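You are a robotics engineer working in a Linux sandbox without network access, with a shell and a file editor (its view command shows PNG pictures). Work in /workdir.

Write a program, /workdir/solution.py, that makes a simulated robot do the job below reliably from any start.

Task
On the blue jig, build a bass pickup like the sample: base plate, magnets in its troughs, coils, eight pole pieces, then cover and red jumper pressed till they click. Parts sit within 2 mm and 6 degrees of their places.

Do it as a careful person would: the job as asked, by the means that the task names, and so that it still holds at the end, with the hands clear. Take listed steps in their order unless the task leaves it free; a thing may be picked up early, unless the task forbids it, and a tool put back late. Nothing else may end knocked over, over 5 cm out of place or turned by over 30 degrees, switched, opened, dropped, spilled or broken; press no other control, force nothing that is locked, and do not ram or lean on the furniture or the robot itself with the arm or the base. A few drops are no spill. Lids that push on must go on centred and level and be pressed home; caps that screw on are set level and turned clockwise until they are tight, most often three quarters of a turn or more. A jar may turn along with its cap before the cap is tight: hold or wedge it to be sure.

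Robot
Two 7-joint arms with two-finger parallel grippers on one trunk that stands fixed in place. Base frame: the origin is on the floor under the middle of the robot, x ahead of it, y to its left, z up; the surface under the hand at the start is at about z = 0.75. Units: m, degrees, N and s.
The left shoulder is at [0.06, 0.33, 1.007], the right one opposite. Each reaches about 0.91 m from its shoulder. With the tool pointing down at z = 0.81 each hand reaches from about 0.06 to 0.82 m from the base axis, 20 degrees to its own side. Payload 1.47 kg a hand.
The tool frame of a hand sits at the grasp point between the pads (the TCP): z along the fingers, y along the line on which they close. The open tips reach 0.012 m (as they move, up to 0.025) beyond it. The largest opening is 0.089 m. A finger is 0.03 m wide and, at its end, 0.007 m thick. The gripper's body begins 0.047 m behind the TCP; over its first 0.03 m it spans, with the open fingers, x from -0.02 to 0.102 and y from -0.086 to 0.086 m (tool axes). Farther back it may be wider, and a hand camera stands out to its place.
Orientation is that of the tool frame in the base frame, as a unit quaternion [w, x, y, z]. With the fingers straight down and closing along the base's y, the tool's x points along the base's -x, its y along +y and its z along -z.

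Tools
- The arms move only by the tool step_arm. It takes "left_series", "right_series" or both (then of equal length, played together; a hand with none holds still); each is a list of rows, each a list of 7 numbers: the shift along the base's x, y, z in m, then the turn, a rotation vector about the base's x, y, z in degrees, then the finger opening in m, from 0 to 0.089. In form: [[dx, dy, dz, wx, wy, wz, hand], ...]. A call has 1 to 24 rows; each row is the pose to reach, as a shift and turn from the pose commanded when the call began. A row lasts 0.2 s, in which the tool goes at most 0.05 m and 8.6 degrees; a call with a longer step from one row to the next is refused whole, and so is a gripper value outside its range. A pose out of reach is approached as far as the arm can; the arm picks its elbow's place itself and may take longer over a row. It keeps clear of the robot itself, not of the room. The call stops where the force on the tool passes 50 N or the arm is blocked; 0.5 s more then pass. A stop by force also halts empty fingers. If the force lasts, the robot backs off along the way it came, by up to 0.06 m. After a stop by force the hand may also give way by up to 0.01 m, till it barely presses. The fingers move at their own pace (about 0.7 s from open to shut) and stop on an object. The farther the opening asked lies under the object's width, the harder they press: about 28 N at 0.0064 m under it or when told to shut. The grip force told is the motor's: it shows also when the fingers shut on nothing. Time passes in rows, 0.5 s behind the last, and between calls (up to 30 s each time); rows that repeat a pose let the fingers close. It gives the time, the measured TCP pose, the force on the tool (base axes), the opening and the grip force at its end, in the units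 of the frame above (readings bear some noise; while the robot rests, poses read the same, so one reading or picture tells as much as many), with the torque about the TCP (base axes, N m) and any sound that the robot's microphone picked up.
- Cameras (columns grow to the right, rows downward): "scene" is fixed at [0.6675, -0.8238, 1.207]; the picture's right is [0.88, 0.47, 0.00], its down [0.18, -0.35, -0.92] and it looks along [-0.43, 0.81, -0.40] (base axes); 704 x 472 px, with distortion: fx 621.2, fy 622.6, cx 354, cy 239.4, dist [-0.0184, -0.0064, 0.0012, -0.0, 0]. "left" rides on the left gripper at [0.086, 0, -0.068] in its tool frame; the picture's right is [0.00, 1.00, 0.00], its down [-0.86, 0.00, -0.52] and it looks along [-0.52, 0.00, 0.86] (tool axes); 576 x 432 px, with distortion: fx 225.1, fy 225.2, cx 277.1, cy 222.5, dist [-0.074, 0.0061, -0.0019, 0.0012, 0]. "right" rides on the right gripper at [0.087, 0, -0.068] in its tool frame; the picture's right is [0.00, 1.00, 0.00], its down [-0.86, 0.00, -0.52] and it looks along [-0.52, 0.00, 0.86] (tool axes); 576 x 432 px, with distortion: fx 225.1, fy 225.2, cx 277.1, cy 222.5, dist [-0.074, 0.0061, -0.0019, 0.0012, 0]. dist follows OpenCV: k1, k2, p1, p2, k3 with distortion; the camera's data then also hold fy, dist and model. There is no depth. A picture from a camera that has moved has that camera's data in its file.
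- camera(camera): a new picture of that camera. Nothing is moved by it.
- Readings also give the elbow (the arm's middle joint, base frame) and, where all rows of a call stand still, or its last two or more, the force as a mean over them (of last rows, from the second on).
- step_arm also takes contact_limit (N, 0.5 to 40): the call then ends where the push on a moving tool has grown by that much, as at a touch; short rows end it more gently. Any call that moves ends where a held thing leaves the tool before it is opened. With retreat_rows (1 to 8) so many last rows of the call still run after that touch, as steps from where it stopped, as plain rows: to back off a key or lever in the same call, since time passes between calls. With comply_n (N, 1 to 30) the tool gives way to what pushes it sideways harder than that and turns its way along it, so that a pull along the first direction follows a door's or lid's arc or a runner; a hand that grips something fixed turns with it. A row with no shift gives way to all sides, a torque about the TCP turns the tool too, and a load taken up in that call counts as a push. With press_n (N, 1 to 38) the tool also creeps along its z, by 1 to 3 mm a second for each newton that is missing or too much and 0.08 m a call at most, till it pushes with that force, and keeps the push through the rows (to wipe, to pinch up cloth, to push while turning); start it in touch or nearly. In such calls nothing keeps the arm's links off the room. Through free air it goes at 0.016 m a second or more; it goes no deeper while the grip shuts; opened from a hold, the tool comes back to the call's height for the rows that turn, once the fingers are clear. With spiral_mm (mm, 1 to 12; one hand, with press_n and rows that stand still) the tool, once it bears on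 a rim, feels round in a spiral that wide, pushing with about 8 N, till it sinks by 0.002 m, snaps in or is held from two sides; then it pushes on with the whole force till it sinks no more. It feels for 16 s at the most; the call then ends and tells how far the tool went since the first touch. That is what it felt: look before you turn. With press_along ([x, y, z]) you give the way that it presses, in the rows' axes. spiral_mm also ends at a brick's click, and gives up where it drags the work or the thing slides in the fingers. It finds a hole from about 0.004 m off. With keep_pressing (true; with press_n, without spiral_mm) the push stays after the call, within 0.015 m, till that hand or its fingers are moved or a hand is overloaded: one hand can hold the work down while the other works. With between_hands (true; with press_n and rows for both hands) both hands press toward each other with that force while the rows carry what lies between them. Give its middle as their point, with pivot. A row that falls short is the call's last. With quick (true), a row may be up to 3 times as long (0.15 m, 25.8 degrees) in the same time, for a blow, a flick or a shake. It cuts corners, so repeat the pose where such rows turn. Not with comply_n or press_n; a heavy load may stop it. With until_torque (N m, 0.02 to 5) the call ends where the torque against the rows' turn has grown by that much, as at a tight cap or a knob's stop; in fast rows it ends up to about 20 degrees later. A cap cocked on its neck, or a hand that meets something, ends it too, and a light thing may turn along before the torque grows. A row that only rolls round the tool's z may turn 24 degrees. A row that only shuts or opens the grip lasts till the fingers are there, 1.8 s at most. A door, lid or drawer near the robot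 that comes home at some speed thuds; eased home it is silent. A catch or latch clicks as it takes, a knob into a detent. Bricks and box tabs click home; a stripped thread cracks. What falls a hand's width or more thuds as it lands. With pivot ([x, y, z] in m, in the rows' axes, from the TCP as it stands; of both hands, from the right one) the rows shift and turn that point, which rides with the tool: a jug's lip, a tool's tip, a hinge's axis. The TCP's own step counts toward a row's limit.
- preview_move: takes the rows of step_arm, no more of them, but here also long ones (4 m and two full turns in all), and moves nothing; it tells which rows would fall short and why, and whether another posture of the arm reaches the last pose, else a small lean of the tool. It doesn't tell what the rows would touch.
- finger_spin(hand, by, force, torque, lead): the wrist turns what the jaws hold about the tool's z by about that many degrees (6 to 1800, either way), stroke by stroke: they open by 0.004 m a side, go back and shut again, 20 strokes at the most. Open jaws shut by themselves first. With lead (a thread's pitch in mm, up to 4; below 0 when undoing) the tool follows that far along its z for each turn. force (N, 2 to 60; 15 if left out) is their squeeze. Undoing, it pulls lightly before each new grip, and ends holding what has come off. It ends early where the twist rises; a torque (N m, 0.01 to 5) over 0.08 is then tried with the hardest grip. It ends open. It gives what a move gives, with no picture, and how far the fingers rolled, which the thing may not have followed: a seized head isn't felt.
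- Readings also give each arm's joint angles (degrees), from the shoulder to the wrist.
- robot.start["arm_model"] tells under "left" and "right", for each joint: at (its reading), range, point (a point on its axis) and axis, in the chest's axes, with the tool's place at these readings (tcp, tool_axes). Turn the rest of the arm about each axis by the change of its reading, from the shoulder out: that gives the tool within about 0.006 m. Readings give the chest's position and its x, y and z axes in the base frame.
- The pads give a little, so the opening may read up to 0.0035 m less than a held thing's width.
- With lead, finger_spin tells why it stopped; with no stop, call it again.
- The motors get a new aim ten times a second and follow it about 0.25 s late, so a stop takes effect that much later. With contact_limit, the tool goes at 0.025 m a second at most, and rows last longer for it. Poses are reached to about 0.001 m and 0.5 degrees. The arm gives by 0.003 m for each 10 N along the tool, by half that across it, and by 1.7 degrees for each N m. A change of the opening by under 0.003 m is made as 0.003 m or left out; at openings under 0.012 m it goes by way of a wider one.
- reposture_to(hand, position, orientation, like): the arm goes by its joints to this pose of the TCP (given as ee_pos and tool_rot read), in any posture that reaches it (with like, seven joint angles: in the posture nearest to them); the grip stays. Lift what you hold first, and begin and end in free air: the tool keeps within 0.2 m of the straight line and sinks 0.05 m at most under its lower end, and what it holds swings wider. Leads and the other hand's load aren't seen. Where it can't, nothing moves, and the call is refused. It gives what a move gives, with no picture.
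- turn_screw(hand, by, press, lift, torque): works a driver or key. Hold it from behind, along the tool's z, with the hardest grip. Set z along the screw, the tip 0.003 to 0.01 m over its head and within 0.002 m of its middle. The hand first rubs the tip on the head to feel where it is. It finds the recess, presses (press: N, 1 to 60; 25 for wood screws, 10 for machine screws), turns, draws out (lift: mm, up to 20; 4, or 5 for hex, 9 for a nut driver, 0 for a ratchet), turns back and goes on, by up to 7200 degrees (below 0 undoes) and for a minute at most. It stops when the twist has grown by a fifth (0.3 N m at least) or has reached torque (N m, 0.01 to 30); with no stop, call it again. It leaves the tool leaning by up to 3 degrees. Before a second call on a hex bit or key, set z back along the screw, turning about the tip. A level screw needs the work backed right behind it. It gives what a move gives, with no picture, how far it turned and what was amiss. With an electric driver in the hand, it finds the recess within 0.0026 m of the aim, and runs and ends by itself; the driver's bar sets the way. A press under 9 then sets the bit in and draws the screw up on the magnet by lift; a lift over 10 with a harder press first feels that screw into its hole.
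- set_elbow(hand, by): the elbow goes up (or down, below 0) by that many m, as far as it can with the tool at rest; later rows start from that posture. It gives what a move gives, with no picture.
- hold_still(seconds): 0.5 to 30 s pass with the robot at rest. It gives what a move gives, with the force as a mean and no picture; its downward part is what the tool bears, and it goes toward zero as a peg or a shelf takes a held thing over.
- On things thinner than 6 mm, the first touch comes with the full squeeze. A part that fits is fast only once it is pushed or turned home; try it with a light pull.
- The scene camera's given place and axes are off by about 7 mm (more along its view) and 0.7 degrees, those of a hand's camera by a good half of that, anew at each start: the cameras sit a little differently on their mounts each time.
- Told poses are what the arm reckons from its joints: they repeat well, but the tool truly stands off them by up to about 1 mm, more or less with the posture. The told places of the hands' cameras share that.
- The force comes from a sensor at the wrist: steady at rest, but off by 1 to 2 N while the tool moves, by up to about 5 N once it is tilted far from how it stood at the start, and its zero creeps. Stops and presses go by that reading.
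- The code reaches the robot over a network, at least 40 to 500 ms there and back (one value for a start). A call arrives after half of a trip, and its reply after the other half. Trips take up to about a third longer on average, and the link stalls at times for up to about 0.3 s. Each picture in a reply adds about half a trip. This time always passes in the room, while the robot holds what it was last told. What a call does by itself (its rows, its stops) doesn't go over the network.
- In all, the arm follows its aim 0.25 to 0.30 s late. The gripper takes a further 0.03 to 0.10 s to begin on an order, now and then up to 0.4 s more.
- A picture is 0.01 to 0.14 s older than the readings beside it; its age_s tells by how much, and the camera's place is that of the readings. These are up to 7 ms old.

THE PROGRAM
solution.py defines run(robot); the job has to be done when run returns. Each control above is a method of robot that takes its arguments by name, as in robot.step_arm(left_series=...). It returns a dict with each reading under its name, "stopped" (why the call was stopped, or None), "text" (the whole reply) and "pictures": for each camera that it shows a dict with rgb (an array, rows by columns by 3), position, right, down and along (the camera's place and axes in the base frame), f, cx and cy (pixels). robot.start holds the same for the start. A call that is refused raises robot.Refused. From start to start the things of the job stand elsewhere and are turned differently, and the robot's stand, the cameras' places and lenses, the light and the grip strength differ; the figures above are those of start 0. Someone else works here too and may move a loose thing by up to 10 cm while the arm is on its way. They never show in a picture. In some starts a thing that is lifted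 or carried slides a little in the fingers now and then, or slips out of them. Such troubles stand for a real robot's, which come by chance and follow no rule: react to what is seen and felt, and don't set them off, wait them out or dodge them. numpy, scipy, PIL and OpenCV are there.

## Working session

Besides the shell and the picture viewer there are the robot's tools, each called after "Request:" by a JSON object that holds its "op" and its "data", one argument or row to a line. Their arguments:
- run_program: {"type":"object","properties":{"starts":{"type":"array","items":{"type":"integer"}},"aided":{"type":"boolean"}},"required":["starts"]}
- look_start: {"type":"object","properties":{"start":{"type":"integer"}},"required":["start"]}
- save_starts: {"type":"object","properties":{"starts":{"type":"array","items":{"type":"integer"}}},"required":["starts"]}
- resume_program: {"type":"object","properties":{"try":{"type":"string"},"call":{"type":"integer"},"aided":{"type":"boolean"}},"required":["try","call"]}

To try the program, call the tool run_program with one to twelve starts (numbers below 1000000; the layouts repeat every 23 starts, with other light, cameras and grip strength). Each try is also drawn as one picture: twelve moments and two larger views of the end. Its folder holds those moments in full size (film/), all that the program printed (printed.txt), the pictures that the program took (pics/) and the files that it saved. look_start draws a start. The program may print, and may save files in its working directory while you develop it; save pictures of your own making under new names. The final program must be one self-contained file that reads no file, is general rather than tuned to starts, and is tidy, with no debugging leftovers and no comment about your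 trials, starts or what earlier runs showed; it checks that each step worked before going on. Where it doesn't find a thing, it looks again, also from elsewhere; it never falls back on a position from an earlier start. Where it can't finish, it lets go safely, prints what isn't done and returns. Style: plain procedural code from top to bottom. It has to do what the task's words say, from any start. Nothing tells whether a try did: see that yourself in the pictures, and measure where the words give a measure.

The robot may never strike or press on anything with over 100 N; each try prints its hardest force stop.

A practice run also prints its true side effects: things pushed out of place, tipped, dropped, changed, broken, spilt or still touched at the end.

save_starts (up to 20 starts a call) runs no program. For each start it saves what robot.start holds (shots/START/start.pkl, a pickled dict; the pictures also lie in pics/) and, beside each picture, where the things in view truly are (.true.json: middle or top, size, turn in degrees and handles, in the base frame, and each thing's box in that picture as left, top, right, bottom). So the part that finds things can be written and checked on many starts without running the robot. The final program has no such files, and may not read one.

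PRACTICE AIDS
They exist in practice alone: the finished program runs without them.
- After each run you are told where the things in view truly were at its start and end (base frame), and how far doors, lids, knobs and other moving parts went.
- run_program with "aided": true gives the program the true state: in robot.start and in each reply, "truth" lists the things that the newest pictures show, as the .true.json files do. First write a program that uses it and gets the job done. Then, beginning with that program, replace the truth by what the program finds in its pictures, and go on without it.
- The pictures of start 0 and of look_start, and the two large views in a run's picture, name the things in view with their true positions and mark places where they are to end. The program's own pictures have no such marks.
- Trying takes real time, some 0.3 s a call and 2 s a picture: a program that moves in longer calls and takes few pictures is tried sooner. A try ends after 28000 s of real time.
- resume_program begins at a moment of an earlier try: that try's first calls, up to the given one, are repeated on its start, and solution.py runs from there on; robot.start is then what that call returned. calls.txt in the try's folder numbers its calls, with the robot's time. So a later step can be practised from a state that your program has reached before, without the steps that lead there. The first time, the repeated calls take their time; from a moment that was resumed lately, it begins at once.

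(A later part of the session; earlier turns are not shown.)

```bash
cd /workdir && cat src/a_base.py src/b_cam.py
```

```text
"""Builds a bass pickup on the blue jig. Lengths are in metres, angles in degrees."""
import math

import cv2
import numpy as np
from scipy.spatial.transform import Rotation

MM = 0.001
UP = np.array([0.0, 0.0, 1.0])
HANDS = ("left", "right")
TABLE = 0.75
OPEN = 0.089
CARRY_HEIGHT = TABLE + 0.056
FULL_STRETCH = 0.644
CAMERA_PLACE = np.array([0.086, 0.0, -0.068])
CAMERA_AXIS = np.array([-0.515, 0.0, 0.857])

state = {}


# ---------------------------------------------------------------- frames

def frame(x=0.0, y=0.0, z=0.0, yaw=0.0, pitch=0.0, roll=0.0):
    (cy, sy), (cp, sp), (cr, sr) = ((math.cos(angle), math.sin(angle)) for angle in map(math.radians, (yaw, pitch, roll)))
    return np.array([[cy * cp, cy * sp * sr - sy * cr, cy * sp * cr + sy * sr, x],
                     [sy * cp, sy * sp * sr + cy * cr, sy * sp * cr - cy * sr, y],
                     [-sp, cp * sr, cp * cr, z], [0, 0, 0, 1]])


def hand_frame(point, yaw, tilt=0.0):
    """Fingers down with the camera toward `yaw`; a positive tilt raises the camera's side."""
    return frame(*point, yaw=yaw, pitch=-tilt, roll=180.0)


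def nudge(step):
    """The small motion of a shift and a rotation vector in radians."""
    pose = np.eye(4)
    pose[:3, :3] = cv2.Rodrigues(np.array(step[3:6], float))[0]
    pose[:3, 3] = step[:3]
    return pose


def shifted(pose, shift):
    pose = pose.copy()
    pose[:3, 3] += shift
    return pose


def apply(pose, points):
    return np.asarray(points) @ pose[:3, :3].T + pose[:3, 3]


def inverse(pose):
    return np.linalg.inv(pose)


def norm(vectors):
    return np.linalg.norm(vectors, axis=-1)


def unit(vectors):
    return vectors / np.maximum(norm(vectors), 1e-9)[..., None]


def wrap(angle):
    return (angle + 180.0) % 360.0 - 180.0


def heading(vector):
    return float(np.degrees(np.arctan2(vector[1], vector[0])))


def turn_between(start, end):
    return Rotation.from_matrix(end[:3, :3] @ start[:3, :3].T).as_rotvec(degrees=True)


def apart(one, other):
    """The distance of two poses over the table."""
    return float(norm(one[:2, 3] - other[:2, 3]))


# ---------------------------------------------------------------- the arms

def tip_length(gap):
    """How far the fingertips stand beyond the TCP; they swing on 55 mm links."""
    return float(np.sqrt(0.055 ** 2 - (gap / 2 - 0.0089) ** 2)) - 0.0294


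def lowest(pose, gap):
    """The height of the fingertips' lowest corner."""
    return float(apply(pose, [[x, y, tip_length(gap)] for x in (-0.015, 0.015) for y in (-gap / 2, gap / 2)])[:, 2].min())


def raised(pose, below=0.0):
    """The pose, lifted as far as it takes to pass over everything on the bench."""
    return shifted(pose, UP * max(CARRY_HEIGHT + below - lowest(pose, 0.02), 0))


def posture(hand, pose):
    """The distance from shoulder to wrist at a pose, and the degrees of roll that the last joint has left."""
    centre = (pose[:3, 3] - 0.247 * pose[:3, 2] - state["shoulder"][hand]) @ pose[:3, :3]
    span = math.hypot(math.hypot(centre[0], centre[1]) - 0.076, centre[2])
    return span, 162 - abs(math.degrees(math.atan2(centre[1], centre[0]))) - 36 * abs(pose[2, 0])


def reachable(hand, pose, spare=0.0):
    span, roll = posture(hand, pose)
    return 0.19 < span < FULL_STRETCH - spare and roll > 0


def bearing(hand, point):
    return heading(point[:2] - state["shoulder"][hand][:2])


def drawn_in(hand, pose):
    """The pose, moved toward the shoulder as far as the arm's length demands."""
    for _ in range(3):
        excess = max(posture(hand, pose)[0] - FULL_STRETCH, 0.0)
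        pose = shifted(pose, -excess * np.append(unit(pose[:2, 3] - state["shoulder"][hand][:2]), 0))
    return pose


def measured(hand):
    w, x, y, z = state["reading"][hand + "_tool_rot"]
    pose = frame(*state["reading"][hand + "_ee_pos"])
    pose[:3, :3] = Rotation.from_quat([x, y, z, w]).as_matrix()
    return pose


def finger_gap(hand):
    return state["reading"][hand + "_finger_gap"]


def play(hand, poses, **options):
    """Sends one row per pose. Returns why the arm stopped, or None."""
    for first in range(0, len(poses), 24):
        chunk, start = poses[first:first + 24], state["aim"][hand]
        rows = [[*(pose[:3, 3] - start[:3, 3]).tolist(), *turn_between(start, pose).tolist(),
                 float(state["gap"][hand])] for pose in chunk]
        reply = state["reading"] = state["robot"].step_arm(**{hand + "_series": rows}, **options)
        state["heard"] += reply["text"].lower()
        state["aim"][hand], here = chunk[-1], measured(hand)
        if reply["stopped"] or norm(here[:3, 3] - chunk[-1][:3, 3]) > 0.015:
            state["aim"][hand] = here
            return reply["stopped"] or "fell short"
    return None


def rows_between(hand, start, end, step=0.04):
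    """Poses on a straight line, turning the way round that the last joint allows."""
    yaws = [heading(pose[:3, 1]) + 90 for pose in (start, end)]
    bearings = [bearing(hand, pose[:3, 3]) for pose in (start, end)]
    spin = wrap(yaws[1] - bearings[1]) - wrap(yaws[0] - bearings[0]) + wrap(bearings[1] - bearings[0])
    leans = [frame(yaw=-yaw) @ pose for yaw, pose in zip(yaws, (start, end))]
    lean, shift = turn_between(*leans), end[:3, 3] - start[:3, 3]
    count = max(1, int(np.ceil(max(norm(shift) / step, np.hypot(spin, norm(lean)) / 7.2))))
    poses = []
    for part in np.arange(1, count + 1) / count:
        pose = frame(yaw=yaws[0] + spin * part) @ nudge([0, 0, 0, *np.radians(lean * part)]) @ leans[0]
        pose[:3, 3] = start[:3, 3] + shift * part
        poses.append(pose)
    return poses


def move(hand, end, step=0.04, rest=1, **options):
    return play(hand, rows_between(hand, state["aim"][hand], end, step) + [end] * rest, **options)


def set_fingers(hand, gap):
    state["gap"][hand] = gap
    return play(hand, [state["aim"][hand]] * 3)


def travel(hand, end, gap=None, below=0.0):
    """Up, across and down to a pose; `below` is how far a load hangs under the fingertips."""
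    other = HANDS[hand == "left"]
    if state["busy"] == other:
        park(other)
    state["busy"] = hand
    start = state["aim"][hand]
    over_start, over_end = (drawn_in(hand, raised(pose, below)) for pose in (start, end))
    rise = rows_between(hand, start, over_start, 0.025) if over_start[2, 3] > start[2, 3] + MM else []
    across = [drawn_in(hand, raised(pose, below)) for pose in rows_between(hand, over_start, over_end, 0.036)]
    descent = rows_between(hand, over_end, end, 0.025) if over_end[2, 3] > end[2, 3] + MM else []
    if gap is not None and abs(gap - state["gap"][hand]) > MM:
        if rise:
            play(hand, rise)
        rise, state["gap"][hand] = [], gap
        across += [across[-1]] * max(0, 4 - len(across))
    return play(hand, rise + across + descent + [(across + descent)[-1]] * 2)


def park(hand):
    state["busy"] = hand
    point = state["shoulder"][hand] + [0.27, 0.2 if hand == "left" else -0.2, -0.02]
    travel(hand, hand_frame(point, bearing(hand, point)))
    state["busy"] = None


def unfold(hand, pose):
    """Takes the arm by its joints to a pose, with the elbow up."""
    x, y, z, w = Rotation.from_matrix(pose[:3, :3]).as_quat()
    state["reading"] = state["robot"].reposture_to(
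        hand=hand, position=pose[:3, 3].tolist(), orientation=[w, x, y, z], like=[0, -10, 0, 110, 0, 70, 0])
    state["aim"][hand] = measured(hand)


def pointing_at(hand, point, distance, spare=0.01):
    """The most upright pose in reach whose fingers point at a spot from a distance."""
    for tilt in range(0, 56, 5):
        pose = hand_frame(point, bearing(hand, point), tilt) @ frame(z=-distance)
        if reachable(hand, pose, spare):
            return pose
    return drawn_in(hand, hand_frame(point, bearing(hand, point), 45) @ frame(z=-distance))


def nearer_hand(point):
    return min(HANDS, key=lambda hand: norm(point[:2] - state["shoulder"][hand][:2]))


# ---------------------------------------------------------------- pictures

def take_view(hand):
    picture = state["robot"].camera(camera=hand)["pictures"][hand]
    return make_view(hand, picture, measured(hand), finger_gap(hand))


def make_view(hand, picture, tool, gap):
    told = frame(*picture["position"])
    told[:3, :3] = Rotation.from_matrix(np.array([picture[k] for k in ("right", "down", "along")]).T).as_matrix()
    return {"hand": hand, "rgb": picture["rgb"], "told": told, "tool": tool, "gap": gap,
            "focus": np.array([picture["f"], picture["fy"]]), "centre": np.array([picture["cx"], picture["cy"]]),
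            "dist": picture["dist"], "blockers": hand_boxes(tool, gap)}


def camera_pose(view):
    return view["told"] @ state["mount"][view["hand"]]


def colours(view):
    return view["rgb"].astype(np.float32) * state["gain"][view["hand"]]


def share_of(view, *shades):
    """How well each pixel fits a shade: bounds on log red/green, log green/blue and brightness."""
    red, green, blue = cv2.split(cv2.log(colours(view) + 8))
    traits, best = (red - green, green - blue, (red + green + blue) / 3), 0
    for reddish, greenish, bright in shades:
        bounds = (reddish, greenish, np.log(np.add(bright, 8)).tolist())
        margins = [np.minimum(trait - low, high - trait) for trait, (low, high) in zip(traits, bounds)]
        best = np.maximum(best, np.clip(np.minimum.reduce(margins) / 0.08 + 0.5, 0, 1))
    return best


def project(view, points, camera=None):
    local = apply(inverse(camera_pose(view) if camera is None else camera), points)
    depth = np.maximum(local[..., 2], MM)
    x, y = np.clip(local[..., 0] / depth, -3, 3), np.clip(local[..., 1] / depth, -3, 3)
    k1, k2, p1, p2 = view["dist"][:4]
    square = x * x + y * y
    radial = 1 + square * (k1 + k2 * square)
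    bent = np.stack([x * radial + 2 * p1 * x * y + p2 * (square + 2 * x * x),
                     y * radial + 2 * p2 * x * y + p1 * (square + 2 * y * y)], -1)
    return bent * view["focus"] + view["centre"]


def sample(image, pixels):
    pixels = pixels.astype(np.float32)
    return cv2.remap(image, pixels[..., 0], pixels[..., 1], cv2.INTER_LINEAR, borderMode=cv2.BORDER_REPLICATE)


def hand_boxes(tool, gap):
    """Boxes (pose, half sizes) round the fingers and their links."""
    tip, boxes = tip_length(gap), []
    for side in (-1, 1):
        boxes.append((tool @ frame(0, side * (gap / 2 + 0.005), tip - 0.029), np.array([0.017, 0.006, 0.031])))
        boxes.append((tool @ frame(0, side * (gap / 2 + 0.01), tip - 0.046), np.array([0.02, 0.011, 0.026])))
        boxes.append((tool @ frame(0, side * (gap / 4 + 0.043), tip - 0.075), np.array([0.022, 0.043 - gap / 4, 0.027])))
    return boxes


def visible(view, points, blockers=()):
    """Which points lie in the picture with no box between them and the camera."""
    pixels, eye = project(view, points), camera_pose(view)[:3, 3]
    seen = (pixels.min(-1) > 3) & (pixels[..., 0] < view["rgb"].shape[1] - 4) & (pixels[..., 1] < 395)
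    for pose, half in [*view["blockers"], *blockers]:
        origin = apply(inverse(pose), eye)
        way = (points - eye) @ pose[:3, :3] + 1e-12
        one, other = (-half - origin) / way, (half - origin) / way
        enter, leave = np.minimum(one, other).max(-1), np.maximum(one, other).min(-1)
        seen &= ~((enter < leave) & (enter < 1) & (leave > 0))
    return seen


def plan_grid(centre, half_length, half_width, cell):
    """Points in the plane of a pose; columns run along its x, rows along its y."""
    x, y = np.meshgrid(*(np.arange(-round(half / cell), round(half / cell) + 1) * cell for half in (half_length, half_width)))
    return apply(centre, np.stack([x, y, 0 * x], -1))


def from_above(view, image, grid):
    """An image's values on a grid of points, and how sharply the view shows each of them (0 if not at all)."""
    coarse, size = grid[::3, ::3], grid.shape[1::-1]
    rays = camera_pose(view)[:3, 3] - coarse
    sharpness = visible(view, coarse) * rays[..., 2] / norm(rays) ** 3
    sharpness = cv2.resize(cv2.erode(sharpness, np.ones((2, 2))), None, fx=3, fy=3, interpolation=cv2.INTER_NEAREST)
    return sample(image, project(view, grid)), sharpness[:size[1], :size[0]]


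def mean_at(views, points, picture):
    """The mean of `picture(view)` at those of the points that the views show."""
    values = np.concatenate([sample(picture(view), project(view, points)[None])[0][visible(view, points)] for view in views])
    return float(values.mean()) if len(values) else 0.0


# ---------------------------------------------------------------- fitting a part's edges to pictures
# An outline has one row per edge point: its place, the edge's direction, the way out of the part, the normals of
# the two faces that meet there, and the mix of red, green, blue and colourfulness that falls on the way out.
# A point counts in a picture where just one of its two faces is turned to the camera.

def edge(start, end, outward, one, other, mix):
    count = max(1, int(norm(end - start) / 2))
    points = start + (end - start) * ((np.arange(count) + 0.5) / count)[:, None]
    return np.hstack([points * MM, np.tile(np.r_[unit(end - start), outward, one, other, mix], (count, 1))])


def box(half_length, half_width):
    return np.array([[1, -1, 0], [1, 1, 0], [-1, 1, 0], [-1, -1, 0]]) * [half_length, half_width, 0]


def circle(radius, x=0.0, y=0.0):
    angles = np.arange(16) * np.pi / 8
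    return np.stack([np.cos(angles), np.sin(angles), 0 * angles], -1) * radius * 1.02 + [x, y, 0]


def sides(corners):
    ends = np.roll(corners, -1, 0)
    normals = unit(np.cross(ends - corners, UP))
    return zip(corners, ends, normals, np.roll(normals, -1, 0))


def rim(corners, top, mix):
    """The edges of a top face; sizes in mm."""
    return np.vstack([edge(start + top * UP, end + top * UP, out, UP, 0 * UP, mix) for start, end, out, _ in sides(corners)])


def prism(corners, top, mix, steepest=0.0):
    """The edges of an upright body that can stand out against its background; sizes in mm.

    A foot edge is left out where its side is seen at a slope of less than `steepest`.
    """
    rows = []
    for start, end, out, following in sides(corners):
        rows += [edge(start + top * UP, end + top * UP, out + UP, UP, out, mix),
                 edge(start, end, out - UP, -UP, out - steepest * UP, mix),
                 edge(end, end + top * UP, out + following, out, following, mix)]
    return np.vstack(rows)


def carried(pose, outline):
    """An outline as it lies in another frame."""
    directions = (outline[:, 3:15].reshape(-1, 3) @ pose[:3, :3].T).reshape(-1, 12)
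    return np.hstack([apply(pose, outline[:, :3]), directions, outline[:, 15:]])


def find_edges(view, image, outline, pose, window, blockers):
    """For each visible outline point, the strongest fall of colour across it within `window` pixels."""
    placed = carried(pose, outline)
    one, other = (np.sum(placed[:, k:k + 3] * (camera_pose(view)[:3, 3] - placed[:, :3]), -1) > 0 for k in (9, 12))
    keep = (one != other) & visible(view, placed[:, :3], blockers)
    if not keep.any():
        return None
    placed = placed[keep]
    pixels = project(view, placed[:, :3])
    along, out = (project(view, placed[:, :3] + 1e-4 * placed[:, k:k + 3]) - pixels for k in (3, 6))
    along = unit(along)
    across = along[:, ::-1] * [1, -1]
    across *= np.sign(np.sum(across * out, -1) + 1e-12)[:, None]
    offsets = np.arange(-window - 1.5, window + 1.6, 0.5)
    lines = pixels[:, None] + offsets[None, :, None] * across[:, None]
    profile = sum(sample(image, lines + k * along[:, None]) for k in (-1, 0, 1)) / 3
    profile = np.einsum("nkc,nc->nk", profile, placed[:, 15:])
    fall = profile[:, :-4] - profile[:, 4:]
    offsets = offsets[2:-2]
    best = 1 + np.argmax((fall * (1 - 0.4 * (offsets / (window + 0.5)) ** 2))[:, 1:-1], 1)
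    before, peak, after = (fall[np.arange(len(best)), best + k] for k in (-1, 0, 1))
    shift = offsets[best] + np.clip(0.25 * (after - before) / np.maximum(2 * peak - before - after, 1e-3), -0.5, 0.5)
    return outline[keep, :3], pixels + shift[:, None] * across, across, np.clip((peak - 5) / 15, 0, 1)


def fit(outline, views, pose, leeway, windows=(6, 3, 2, 2), blockers=(), mount=False):
    """Moves a pose, and with `mount` the camera on its hand too, until the outline lies on the edges.

    `leeway` is the expected error of the six freedoms (mm and degrees, in the part's axes).
    Returns the pose and the share of the visible points that lie on an edge.
    """
    hand = views[0]["hand"]
    images = [np.dstack([rgb, np.abs(rgb[..., 0] - rgb[..., 2])]) for rgb in map(colours, views)]
    leeway = np.r_[leeway, [4, 4, 4, 0.6, 0.6, 0.6] if mount else []]
    spread = leeway * np.resize(np.repeat([MM, np.pi / 180], 3), len(leeway))
    start, start_mount, step = pose, state["mount"][hand], np.zeros(len(spread))

    def misses(step, edges):
        offset = start_mount @ nudge(step[6:] * spread[6:]) if mount else None
        return np.concatenate([
            np.sum((project(view, apply(start @ nudge(step * spread), points),
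                            view["told"] @ offset if mount else None) - found) * across, -1)
            for view, points, found, across, _ in edges])

    for window in windows:
        edges = [(view, *found) for view, image in zip(views, images)
                 if (found := find_edges(view, image, outline, pose, window, blockers))]
        if not edges:
            return start, 0.0
        strength = np.concatenate([found[4] for found in edges])
        miss = misses(step, edges)
        slopes = np.stack([(misses(step + 0.01 * axis, edges) - miss) / 0.01 for axis in np.eye(len(step))], -1)
        change = np.zeros(len(step))
        for scale in (window, window / 2, window / 4, window / 4):
            weight = strength / (1 + ((miss + slopes @ change) / scale) ** 2) ** 2
            normal = slopes.T * weight @ slopes + np.eye(len(step))
            change = -np.linalg.solve(normal, slopes.T * weight @ miss + step)
        step, miss = step + change, miss + slopes @ change
        pose = start @ nudge(step * spread)
        if mount:
            state["mount"][hand] = start_mount @ nudge(step[6:] * spread[6:])
    return pose, float(np.mean((np.abs(miss) < 1.0) & (strength > 0.4)))
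```

```bash
cd /workdir && cat src/c_parts.py src/d_bench.py
```

```text
# ---------------------------------------------------------------- the parts
# A part's frame sits in the middle of its underside, with x along its length. Sizes here are in mm.

ANY = (-9, 9)
WOOD = (0.3, 0.66), (0.06, 0.42), (15, 150)
TAN = (0.1, 0.3), (0.16, 0.45), (70, 220)
BLUE = (-9, -0.12), (-9, -0.15), (25, 250)
BRASS = (-0.1, 0.4), (0.42, 1.2), (45, 400)
GLARE = (-0.2, 0.25), (-0.2, 0.8), (235, 900)
STEEL = (-0.1, 0.13), (-0.2, 0.04), (68, 160)
CREAM = (-0.08, 0.17), (-0.05, 0.19), (135, 900)
SILVER = (-0.2, 0.17), (-0.22, 0.11), (118, 900)
BLACK = (-0.2, 0.17), (-0.25, 0.07), (-4, 125)
RED = (0.7, 9), (-0.3, 0.3), (45, 220)

BLUER = np.array([-0.7, 0.0, 0.7, 0.0])
YELLOWER = np.array([-0.35, 1.0, -0.55, 0.0])
GREYER = np.array([0.0, 0.0, 0.0, -1.0])
BLACKER = np.array([-0.1, -0.1, -0.1, -0.9])
WHITER = np.array([0.0, 0.2, 0.4, 0.0])
REDDER = np.array([0.5, -0.85, 0.0, 0.0])

BORES = [(x, 0) for x in (-28.5, -9.5, 9.5, 28.5)]
POLE_PLACES = [(x, y) for y in (11.5, -11.5) for x, _ in BORES]
TERMINAL = np.array([57.0, 13.0, 3.0]) * MM


def define(name, size, shades, outline, **more):
    return {"name": name, "size": np.array(size) * MM, "shades": shades, "outline": outline,
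            "holes": [], "round": False, "bases": (0,), "ground": [WOOD, TAN, BLUE, BRASS], **more}


def lying(part, outline, **more):
    """A round part on its side, its top toward +x; `upright` is its standing frame as seen from the lying one."""
    width, _, height = part["size"]
    upright = frame(-height / 2, 0, width / 2, pitch=90)
    return define(part["name"], np.array([height, width, width]) / MM, part["shades"],
                  carried(upright, part["outline"]) if outline is None else outline, upright=upright, **more)


FLANGE, FRAME = rim(box(65.2, 25.2), 2.6, YELLOWER), rim(box(48.5, 25.2), 4.6, YELLOWER)
JIG = define("jig", (160, 80, 16), [BLUE], carried(frame(z=4 * MM), prism(box(80, 40), 12, BLUER, 0.42)), ground=[WOOD, TAN])
SAMPLE = define("sample", (96, 48, 31), [BLACK], None, holes=POLE_PLACES,
                ground=[WOOD, TAN, BRASS, CREAM])
PLATE = define("base plate", (130, 50, 4), [BRASS, GLARE], bases=(4,), ground=[WOOD, TAN, BLUE],
               outline=np.vstack([FLANGE[abs(FLANGE[:, 0]) > 0.051], FRAME[abs(FRAME[:, 1]) > 0.025]]))
MAGNET = define("magnet", (76, 10, 5), [STEEL], prism(box(38, 5), 5, GREYER), bases=(12, 0))
COIL = define("coil", (90, 21, 13), [CREAM], holes=BORES, outline=np.vstack(
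    [rim(box(45, 10.5), 13, WHITER), *(rim(circle(5.1, *bore), 13, -WHITER) for bore in BORES)]))
POLE = define("pole piece", (9.5, 9.5, 18), [SILVER], rim(circle(4.3), 17.7, WHITER), round=True)
COVER = define("cover", (96, 48, 18), [BLACK], prism(box(48, 24), 18, BLACKER))
JUMPER = define("red jumper", (12, 12, 15), [RED], prism(circle(6), 15, REDDER), round=True)
PIN = define("pin", (6, 6, 12), [], None, round=True)
LYING_POLE = lying(POLE, rim(box(8.5, 3), 8, WHITER), corner=13.5 * MM, lean=-26)
LYING_JUMPER = lying(JUMPER, None, corner=10.5 * MM, lean=-20)


# ---------------------------------------------------------------- finding parts

def beyond(part, points):
    """How far points, given in a part's frame, lie outside its footprint (below 0 inside)."""
    if part["round"]:
        return norm(points[..., :2]) - part["size"][0] / 2
    return (np.abs(points[..., :2]) - part["size"][:2] / 2).max(-1)


def body(part, pose, margin=0.0):
    """The box (pose, half sizes) that a part fills."""
    return pose @ frame(z=part["size"][2] / 2), part["size"] / 2 + margin


def level(pose, height=TABLE):
    return frame(*pose[:2, 3], height, heading(pose[:3, 0]))


def slant(pose):
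    return float(np.degrees(np.arccos(np.clip(pose[2, 2], -1, 1))))


def stencils(part, yaw, cell):
    """Weights that average over a part's top face, less its holes, and over a band around it."""
    reach = norm(part["size"][:2]) / 2 + 0.007
    points = plan_grid(frame(yaw=-yaw), reach, reach, cell)
    outside = beyond(part, points)
    hole = np.min([norm(points[..., :2] - np.multiply(place, MM)) for place in part["holes"]] + [outside + 1], 0)
    face, band = (outside < -0.0012) & (hole > 0.0062), (outside > 0.001) & (outside < 0.006)
    return ((face / face.sum() - 0.8 * (hole < 0.004) / max((hole < 0.004).sum(), 1)).astype(np.float32),
            (band / band.sum()).astype(np.float32))


def search(part, views, centre, half_length, half_width, bases=None, least=0.4):
    """Places in an area where the views show a part's shade and shape on bare ground, as (score, pose), best first."""
    cell, found = max(0.001, min(0.003, part["size"][0] / 40)), []
    images = [cv2.merge([share_of(view, *part["shades"]), share_of(view, *part["ground"])]) for view in views]
    yaws = [0] if part["round"] else np.arange(0, 180, 6 if part["size"][0] > 0.05 else 15)
    for base in np.multiply(bases or part["bases"], MM):
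        top = TABLE + base + part["size"][2] * (0.75 if "upright" in part else 1)
        grid, total, weight = plan_grid(level(centre, top), half_length, half_width, cell), 0, 1e-9
        for view, image in zip(views, images):
            values, sharpness = from_above(view, image, grid)
            total, weight = total + values * sharpness[..., None] ** 2, weight + sharpness[..., None] ** 2
        shade, ground = cv2.split((total / weight).astype(np.float32))
        clutter = (shade + (1 - ground) * (weight[..., 0] > 1e-6)).astype(np.float32) / 2
        scores = np.array([cv2.filter2D(shade, -1, face, borderType=cv2.BORDER_CONSTANT) - cv2.filter2D(clutter, -1, band)
                           for face, band in (stencils(part, yaw, cell) for yaw in yaws)])
        best = scores.max(0)
        for row, column in np.argwhere((best > least) & (best == cv2.dilate(best, np.ones((7, 7))))):
            yaw = heading(centre[:3, 0]) + yaws[scores[:, row, column].argmax()]
            found.append((float(best[row, column]), frame(*grid[row, column, :2], TABLE + base, yaw)))
    kept = []
    for score, pose in sorted(found, key=lambda entry: -entry[0]):
        if all(beyond(part, apply(inverse(other), pose[:3, 3])) > 0.4 * part["size"][1] for _, other in kept):
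            kept.append((score, pose))
    return kept


# ---------------------------------------------------------------- the jig and the bench around it

JIG_TOP = 16 * MM
WOOD_COLOUR = np.array([130.0, 80.0, 62.0])
BENCH = (0.62, 0.32)
CELL = 0.002
CLUTTER = 0.02


def find_jig():
    """Looks down from high up. The jig's x axis is made to point to the robot's right."""
    for forward, outward in ((0.42, -0.06), (0.62, -0.06), (0.42, 0.2), (0.3, -0.06)):
        found = []
        for hand in HANDS:
            point = state["shoulder"][hand] + [forward, outward if hand == "left" else -outward, 0.04]
            unfold(hand, hand_frame(point, 0, 28))
            view = take_view(hand)
            for score, pose in search(JIG, [view], frame(*camera_pose(view)[:3, 3]), 0.55, 0.55, least=0.3)[:2]:
                pose, share = fit(JIG["outline"], [view], pose, (8, 8, 2, 0.3, 0.3, 5))
                found += [(share * score / norm(pose[:3, 3] - point), pose)] * (share > 0.5)
        if found:
            jig = level(max(found, key=lambda entry: entry[0])[1])
            return jig if jig[1, 0] < 0 else jig @ frame(yaw=180)
    return None


def calibrate(hand, jig):
    """Finds how the camera sits on its hand, from a touch of the jig and views all round it."""
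    top = apply(jig, [0, 0, JIG_TOP])
    over = pointing_at(hand, top, 0.07, spare=0.02)
    views = []
    for roll, along in ((-135, 0), (-45, 0), (-45, 0.06), (45, -0.06), (45, 0), (135, 0)):
        travel(hand, drawn_in(hand, shifted(over @ frame(yaw=roll), jig[:3, 0] * along)), OPEN)
        views.append(take_view(hand))
    around = apply(jig, [[[x, y, 0] for x in np.linspace(-0.16, 0.16, 40)] for y in (-0.09, -0.06, 0.06, 0.09)])
    wood = np.vstack([sample(view["rgb"], project(view, around))[visible(view, around)] for view in views]).astype(float)
    state["gain"][hand] = (WOOD_COLOUR / np.median(wood[wood[:, 0] > 1.25 * wood[:, 1]], 0)).astype(np.float32)
    height = TABLE
    touch = pointing_at(hand, top, 0.02, spare=0.015)
    if reachable(hand, touch):
        drop = touch[2, 3] - lowest(touch, 0.02)
        touch[2, 3] = top[2] + drop
        travel(hand, shifted(touch, UP * 0.006), 0.02)
        if move(hand, shifted(touch, -UP * 0.006), step=0.001, rest=0, contact_limit=3):
            height = measured(hand)[2, 3] - drop - JIG_TOP
    return fit(JIG["outline"], views, level(jig, height), (8, 8, 0.02, 0.01, 0.01, 3), (16, 10, 6, 3, 2, 2), mount=True)


def cells(points):
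    """Rows and columns of points in the map of heights."""
    local = apply(inverse(state["bench"]), points)[..., :2]
    index = np.round((np.clip(local, np.negative(BENCH), BENCH) + BENCH) / CELL).astype(int)
    return index[..., 1], index[..., 0]


def carve(views, centre, half, without=None):
    """Renews the map of heights round a spot: space is empty where a view looks through it at something lower."""
    spot = np.round(apply(inverse(state["bench"]), centre)[:2] / CELL) * CELL
    grid = plan_grid(state["bench"] @ frame(*spot), half, half, CELL)
    ceilings = []
    for view in views:
        ceiling = np.full(view["rgb"].shape[:2], CLUTTER, np.float32)
        for shade, height in ((BLUE, JIG_TOP), (TAN, 0.012), (WOOD, 0.0)):
            ceiling[share_of(view, shade) > 0.3] = height
        if without is not None:
            corners = apply(without[0], np.array(np.meshgrid(*np.outer(without[1], [-1, 1]))).reshape(3, -1).T)
            cv2.fillConvexPoly(ceiling, cv2.convexHull(project(view, corners).round().astype(np.int32)), 0.0)
        ceilings.append(ceiling)
    heights, known = np.zeros(grid.shape[:2]), np.ones(grid.shape[:2], bool)
    for height in np.arange(0.002, CLUTTER, 0.0025):
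        looks = [from_above(view, ceiling, grid + UP * height) for view, ceiling in zip(views, ceilings)]
        heights[np.all([(ceiling > height) | (sharpness == 0) for ceiling, sharpness in looks], 0)] = height + 0.001
        known &= np.max([sharpness for _, sharpness in looks], 0) > 8
    for _, pole in search(POLE, views, state["bench"] @ frame(*spot), half + 0.01, half + 0.01, least=0.55):
        if without is None or np.any(np.abs(apply(inverse(without[0]), pole[:3, 3]))[:2] > without[1][:2]):
            heights[norm(grid[..., :2] - pole[:2, 3]) < 0.006] = CLUTTER
    state["heights"][cells(grid[known])] = heights[known]


def heights_at(points):
    """How high things stand on the table under some points."""
    heights = state["heights"][cells(points)]
    for part, pose, height in state["fixtures"]:
        heights = np.where(beyond(part, apply(inverse(pose), points)) < 0.002, np.maximum(heights, height), heights)
    return heights


def look_down_at(spots, distance):
    """One view of each spot, by the nearer hand."""
    views = []
    for hand in sorted(HANDS, key=lambda hand: hand != state["busy"]):
        for spot in spots:
            if nearer_hand(spot) == hand:
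                travel(hand, pointing_at(hand, spot, distance), OPEN)
                views.append(take_view(hand))
    return views


def survey(wide=False):
    """Looks over the bench, for leads on the parts and for the map of heights."""
    alongs, acrosses = (np.arange(0.42, -0.6, -0.14), (-0.13, 0.02, 0.17)) if wide else (np.arange(0.35, -0.5, -0.14), (-0.08, 0.1))
    spots = [apply(state["bench"], [along, across, 0]) for k, along in enumerate(alongs) for across in acrosses[::1 - 2 * (k % 2)]]
    state["survey"], state["tried"] = look_down_at(spots, 0.14), []
    map_bench(spots)


def map_bench(spots):
    for spot in spots:
        near = sorted(state["survey"], key=lambda view: norm(camera_pose(view)[:3, 3] - spot))
        carve(near[:5], spot, 0.11)
```

```bash
cd /workdir && cat src/e_locate.py src/f_plan.py
```

```text
# ---------------------------------------------------------------- locating a loose part

def look_at(hand, point):
    """Two close views of a spot, from either side."""
    over = pointing_at(hand, point, 0.085, spare=0.02)
    poses = [drawn_in(hand, raised(over @ frame(y=side))) for side in (-0.04, 0.04)]
    views = []
    for pose in sorted(poses, key=lambda pose: apart(pose, state["aim"][hand])):
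        travel(hand, pose, OPEN)
        views.append(take_view(hand))
    return views


def view_from(hand, eye, point):
    """A view of a spot with the camera near `eye`, or None if the arm cannot bring it there."""
    options = []
    for yaw in bearing(hand, point) + np.arange(-150, 151, 15):
        for tilt in range(-30, 46, 15):
            pose = hand_frame(eye, yaw, tilt) @ frame(*-CAMERA_PLACE)
            pose = drawn_in(hand, raised(pose))
            place = apply(pose, CAMERA_PLACE)
            off_axis = np.degrees(np.arccos(unit(point - place) @ pose[:3, :3] @ CAMERA_AXIS))
            if reachable(hand, pose, -MM) and off_axis < 22 and norm(place - eye) < 0.06:
                options.append((norm(place - eye) * 3000 + off_axis + abs(tilt) + norm(turn_between(state["aim"][hand], pose)) / 4, pose))
    if not options:
        return None
    travel(hand, min(options, key=lambda entry: entry[0])[1], OPEN)
    return take_view(hand)


def refine(part, views, pose):
    """Fits a part found by its shade; one that lies about flat is set level."""
    small = part["size"][0] < 0.05
    starts = [pose @ frame(yaw=yaw) for yaw in (range(0, 180, 30) if part is LYING_JUMPER else [0])]
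    leeway = (3, 3, 3, 0.01, 0.01, 0.01 if part["round"] else 12) if small else (3, 3, 4, part["size"][1] * 100, 5, 4)
    pose, share = max((fit(part["outline"], views, start, leeway, (4, 3, 2, 2) if small else (10, 6, 3, 2, 2)) for start in starts),
                      key=lambda entry: entry[1])
    if slant(pose) < 2.5:
        base = min((TABLE, TABLE + 0.009, TABLE + 0.012, TABLE + JIG_TOP), key=lambda z: abs(z - pose[2, 3]))
        base = base if abs(base - pose[2, 3]) < 0.0025 else pose[2, 3]
        pose, share = fit(part["outline"], views, level(pose, base), (1, 1, 0.6, 0.01, 0.01, leeway[5] / 3), (2, 2))
    return pose, share


def terminal_first(views, pose):
    """Turns the plate's frame so that the grey washer of the terminal lies where the drawing has it."""
    washer = TERMINAL + circle(3.6) * MM
    turns = [pose, pose @ frame(yaw=180)]
    greyness = [min([mean_at([view], apply(turn, washer), lambda view: share_of(view, SILVER)) for view in views
                     if visible(view, apply(turn, washer)).mean() > 0.7] or [0.2]) for turn in turns]
    return turns[int(np.argmax(greyness))]


def closed_end_first(hand, pose):
    """Looks into the lying jumper's ends and turns its frame so that the open one is toward -x; None if it cannot tell."""
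    turns, hollows = [pose, pose @ frame(yaw=180)], [None, None]
    for k in np.argsort([apart(turn @ frame(-0.1), state["aim"][hand]) for turn in turns]):
        view = view_from(hand, apply(turns[k], [-0.11, 0, 0.135]), apply(pose, [0, 0, 0.006]))
        if view is not None:
            seen = fit(LYING_JUMPER["outline"], [view], turns[k], (2, 2, 0.3, 0.01, 0.01, 4), (4, 3, 2))[0] @ LYING_JUMPER["upright"]
            hole, wall = (mean_at([view], apply(seen, circle(radius) * MM), lambda view: colours(view)[..., 0]) for radius in (0.8, 4.2))
            hollows[k] = hole / max(wall, 1)
            if hollows[k] < 0.6:
                break
    return None if hollows == [None, None] else turns[int(np.argmin([0.8 if value is None else value for value in hollows]))]


def loose(part, pose):
    """Whether a sighting is none of the things that stay where they are."""
    for fixture, place, _ in state["fixtures"]:
        inside = beyond(fixture, apply(inverse(place), pose[:3, 3])) < 0
        if fixture["name"] == part["name"]:
            if inside and (part["size"][0] < 0.05 or abs(pose[:3, 0] @ place[:3, 0]) > 0.99):
                return False
        elif inside and (fixture is SAMPLE or (fixture is PIN and part["size"][0] < 0.05)):
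            return False
    return True


def leads(kinds, views, centre, half_length, half_width, bases=None):
    """Loose parts of some kinds that the views may show, as (score, part, pose)."""
    found = [(score, part, pose) for part in kinds for score, pose in search(part, views, centre, half_length, half_width, bases)]
    return sorted([entry for entry in found if loose(*entry[1:])], key=lambda entry: -entry[0])


def inspect(kinds, point):
    """Looks closely at a spot. Returns the kind and pose of the part that lies there, or None."""
    hand = nearer_hand(point)
    views = look_at(hand, point)
    state["tried"].append(point)
    reach = 0.05 + kinds[0]["size"][0]
    bases = (0, 6, 12, 17, 22, 28, 36) if beyond(JIG, apply(inverse(state["bench"]), point)) < 0.05 else (0, 6, 12)
    found = leads(kinds, views, frame(*point), reach, reach, bases)
    fitted = [(score, part, *refine(part, views, pose)) for score, part, pose in found[:4] if score > 0.5]
    fitted = [(score + (0.7 if part is LYING_POLE else share) - 6 * norm(pose[:2, 3] - point[:2]), part, pose)
              for score, part, pose, share in fitted if loose(part, pose) and (share > 0.5 or (part is LYING_POLE and score > 0.7))]
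    if not fitted:
        carve(views, point, 0.1)
        return None
    _, part, pose = max(fitted, key=lambda entry: entry[0])
    state["tried"].append(pose[:3, 3])
    carve(views, pose[:3, 3], 0.1, without=body(part, pose @ frame(z=0.002 * (part is PLATE)), 0.002))
    if part is PLATE:
        pose = terminal_first(views, pose)
    if part is LYING_JUMPER:
        pose = closed_end_first(hand, pose)
    return None if pose is None else (part, pose)


def untried(found):
    return [pose[:3, 3] for _, _, pose in found if all(norm(pose[:2, 3] - point[:2]) > 0.012 for point in state["tried"])]


def locate(kinds, hint=None):
    """Finds a loose part: where it was last seen, then round about, then by new looks over the whole bench."""
    for surveys in range(3):
        if surveys:
            survey(wide=surveys > 1)
        found = leads(kinds, state["survey"], state["bench"], *((0.58, 0.27) if surveys else (0.49, 0.205)))
        points = [hint] * (hint is not None and not surveys) + untried([entry for entry in found if entry[0] > 0.66 - 0.1 * surveys])[:3]
        for point in points:
            result = inspect(kinds, point)
            if result is None and not surveys:
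                spots = [point + [x, y, 0] for x, y in ((-0.05, -0.07), (0.06, -0.07), (0.06, 0.07), (-0.05, 0.07))]
                around = untried(leads(kinds, look_down_at(spots, 0.14), frame(*point), 0.2, 0.2))
                result = inspect(kinds, around[0]) if around else None
            if result is not None:
                return result
    return None


# ---------------------------------------------------------------- choosing grips
# A plan holds a hand, the tool's pose on the part at the pick (`take`) and once the fingers have shut (`grip`),
# the fingers' opening, and the tool's pose for setting the part down (`put`), or None if it goes on the jig.

RAISING_TILT = 55


def grip_on(part, yaw, tilt, floor, offset=0.0, inset=None):
    """The tool in a part's frame, with the pads' lowest corner `floor` above the part's underside."""
    depth, slope = part["size"][2] - floor, np.tan(np.radians(max(abs(tilt), 1)))
    if inset is None:
        inset = min(depth * (1 / slope - slope) / 3, 0.015)
    side = 1 if tilt >= 0 else -1
    corner = apply(frame(offset, yaw=yaw), [-side * inset, 0, floor])
    return hand_frame(corner, yaw, tilt) @ frame(side * 0.015, 0, -tip_length(part["size"][int(yaw % 180 == 0)] - 0.002))


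def clash(tool, width, gap, ground=TABLE):
    """How many points of the hand would be inside things that stand higher than the ground under the part."""
    across = np.arange(width / 2 + 0.002, gap / 2 + 0.0105, 0.002)
    fingers = np.meshgrid(np.linspace(-0.017, 0.017, 10), np.r_[across, -across],
                          tip_length(width) - np.array([0, 0.005, 0.01, 0.016, 0.024, 0.034]))
    housing = [[x, y, z] for x, z in ((0.101, -0.068), (-0.022, -0.047), (-0.061, -0.1), (-0.13, -0.21))
               for y in np.linspace(-0.05, 0.05, 11)]
    points = apply(tool, np.vstack([np.reshape(fingers, (3, -1)).T, housing]))
    heights = heights_at(points)
    return float(np.sum((heights > ground - TABLE + 0.004) & (heights + MM > points[:, 2] - TABLE)))


def opening_for(width, skew=0.0):
    skew = np.radians(abs(skew))
    return min((width + 0.03 * np.sin(skew)) / np.cos(skew) + 0.009 + 0.01 * skew, OPEN)


def awkwardness(hand, tool):
    """A small cost for poses near the limits of the arm, or None beyond them."""
    span, roll = posture(hand, tool)
    if not (0.2 < span < FULL_STRETCH - 0.003 and roll > 4):
        return None
    return max(span - 0.625, 0) * 400 + max(40 - roll, 0) / 5


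def spins(part):
    """The turns that leave a part the same."""
    return range(0, 360, 15) if part["round"] else (0,) if part is PLATE or part is LYING_JUMPER else (0, 180)


def final_grips(job):
    """The grips with which a hand can bring a part to its place, as (cost, hand, grip)."""
    part, grips = job["part"], []
    for hand in HANDS:
        for yaw in (0, 180):
            for tilt in (0, 4, -4, 8, -8, 12, -12, 17, -17):
                grip = grip_on(part, yaw, tilt, job["floor"], job.get("offset", 0.0))
                cost = awkwardness(hand, state["jig"][hand] @ job["place"] @ grip)
                if cost is not None:
                    grips.append((cost + abs(tilt) ** 1.5, hand, grip))
    least = min([cost for cost, _, _ in grips], default=0)
    return [(cost - least, hand, grip) for cost, hand, grip in grips if cost < least + 25]


def next_steps(job, part, pose):
    """Picks that lead straight on, to the jig or, for a lying part, to its feet; as (cost, plan), cheapest first."""
    width, plans = part["size"][1], []
    if "upright" in part:
        grip = grip_on(part, 180, RAISING_TILT, 0.001, inset=part["corner"] - part["size"][0] / 2)
        grips = [(0, hand, grip) for hand in HANDS]
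    else:
        grips = job["grips"]
    for cost, hand, grip in grips:
        for spin in spins(part):
            take = frame(yaw=spin) @ grip
            strain = awkwardness(hand, pose @ take)
            if strain is not None:
                plan = {"hand": hand, "take": take, "grip": grip, "width": width, "gap": opening_for(width), "put": None}
                plans.append((cost + strain + clash(pose @ take, width, plan["gap"], pose[2, 3]) + 3 * (hand != state["busy"]), plan))
    return sorted(plans, key=lambda entry: entry[0])


def fetches(part, pose):
    """Picks that merely move a part, leaning the hand for reach, or taking it askew so that it turns as the fingers shut."""
    long = part["size"][0] > 0.05
    floor = 0.004 if part["round"] else 0.0 if part is PLATE else 0.001
    plans = []
    for yaw in (0, 90, 180, 270) if "upright" in part else (0, 180):
        width = part["size"][int(yaw % 180 == 0)]
        for tilt in (0, 10, 20, 27, 34, 41, 48, 54, -10, -20, -30):
            for offset in (0, -0.015, 0.015, -0.03, 0.03) if long else (0,):
                grip = grip_on(part, yaw, tilt, floor, offset)
                for skew in range(0, 180, 15) if part["round"] else (0, -12, 12, -24, 24, -36, 36, -48, 48)[:9 if long else 3]:
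                    take = frame(offset, yaw=skew) @ frame(-offset) @ grip
                    askew = 0 if part["round"] else abs(skew)
                    cost = abs(tilt) / 2 + (askew + abs(offset) / MM / 2) * (3 if part is PLATE else 1)
                    for hand in HANDS:
                        strain = awkwardness(hand, pose @ take)
                        if strain is not None and (askew < 30 or width < 0.03):
                            plans.append((cost + strain, {"hand": hand, "take": take, "grip": grip, "width": width,
                                                          "gap": opening_for(width, askew)}))
    plans = sorted(plans, key=lambda entry: entry[0])[:400]
    return sorted([(cost + clash(pose @ plan["take"], plan["width"], plan["gap"], pose[2, 3]), plan) for cost, plan in plans],
                  key=lambda entry: entry[0])


def free_spots(part, near):
    """Level poses where a part has bare table around it, the handiest first. The plate may also lie across the jig."""
    half = part["size"][:2] / 2 + (0.009 if part["size"][0] > 0.05 else 0.02)
    room = np.vstack([plan_grid(frame(), *halves, 0.006).reshape(-1, 3) for halves in (half, (0.02, part["size"][1] / 2 + 0.016))])
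    table = plan_grid(state["bench"], 0.48, 0.16, 0.016).reshape(-1, 3)
    areas = [(table[heights_at(table) == 0], range(0, 180, 15), 0.004)]
    if part is PLATE:
        areas.append((plan_grid(state["bench"] @ frame(z=JIG_TOP), 0.008, 0.016, 0.008).reshape(-1, 3), (75, 90, 105), 0.016))
    spots = []
    for places, yaws, ground in areas:
        for yaw in np.add(yaws, heading(state["bench"][:3, 0])):
            blocked = np.sum(heights_at(places[:, None] + apply(frame(yaw=yaw), room)) > ground, 1)
            costs = norm(places - near) * 50 + norm(places - state["bench"][:3, 3]) * 50 + blocked * 20
            spots += [(cost, place, yaw + turn) for cost, place in zip(costs[blocked < 2], places[blocked < 2]) for turn in (0, 180)]
    return [frame(*place, yaw=yaw) for _, place, yaw in sorted(spots, key=lambda entry: entry[0])[:4000]]


def best_put(job, part, plan, start, spots):
    """The cheapest way to set down what a plan holds so that the work can go on, as (cost, tool pose)."""
    hand, options = plan["hand"], []
    for rank, spot in enumerate(spots):
        put = spot @ plan["grip"]
        if plan.get("raises"):
            put = hand_frame(spot[:3, 3], heading(spot[:3, 0]), part["lean"])
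            put = shifted(put, spot[:3, 3] - apply(put @ inverse(plan["grip"]), [0, 0, 0]))
            put = shifted(put, UP * (spot[2, 3] - lowest(put, plan["width"])))
        strain = awkwardness(hand, put)
        if strain is None or clash(put, plan["width"], plan["gap"], spot[2, 3]) > 2:
            continue
        following = next_steps(job, job["part"] if plan.get("raises") else part, spot)
        if following:
            options.append((strain + following[0][0] + rank / 40 + norm(turn_between(start, put)) / 20, put))
        if len(options) > (6 if part["round"] or plan.get("raises") else 40):
            break
    return min(options, key=lambda entry: entry[0]) if options else None


def choose(job, part, pose):
    """The best plan for a loose part, or None."""
    onward = next_steps(job, part, pose)
    if onward and onward[0][0] < 35 and "upright" not in part:
        return onward[0][1]
    if "upright" in part:
        choices, picks = [], [(cost, {**plan, "raises": True}) for cost, plan in onward[:2]]
    else:
        choices, picks = onward[:1], []
    spots, tried = free_spots(part, pose[:3, 3]), []
    for cost, plan in sorted(picks + [(cost + 30, plan) for cost, plan in fetches(part, pose)], key=lambda entry: entry[0]):
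        if len(tried) > 8 or any(total < cost for total, _ in choices):
            break
        if not any(hand == plan["hand"] and np.allclose(grip[:3, :3], plan["grip"][:3, :3]) for hand, grip in tried):
            tried.append((plan["hand"], plan["grip"]))
            found = best_put(job, part, plan, pose @ plan["take"], spots)
            if found is not None:
                choices.append((cost + found[0] / 2, {**plan, "put": found[1]}))
    return min(choices, key=lambda entry: entry[0])[1] if choices else None
```

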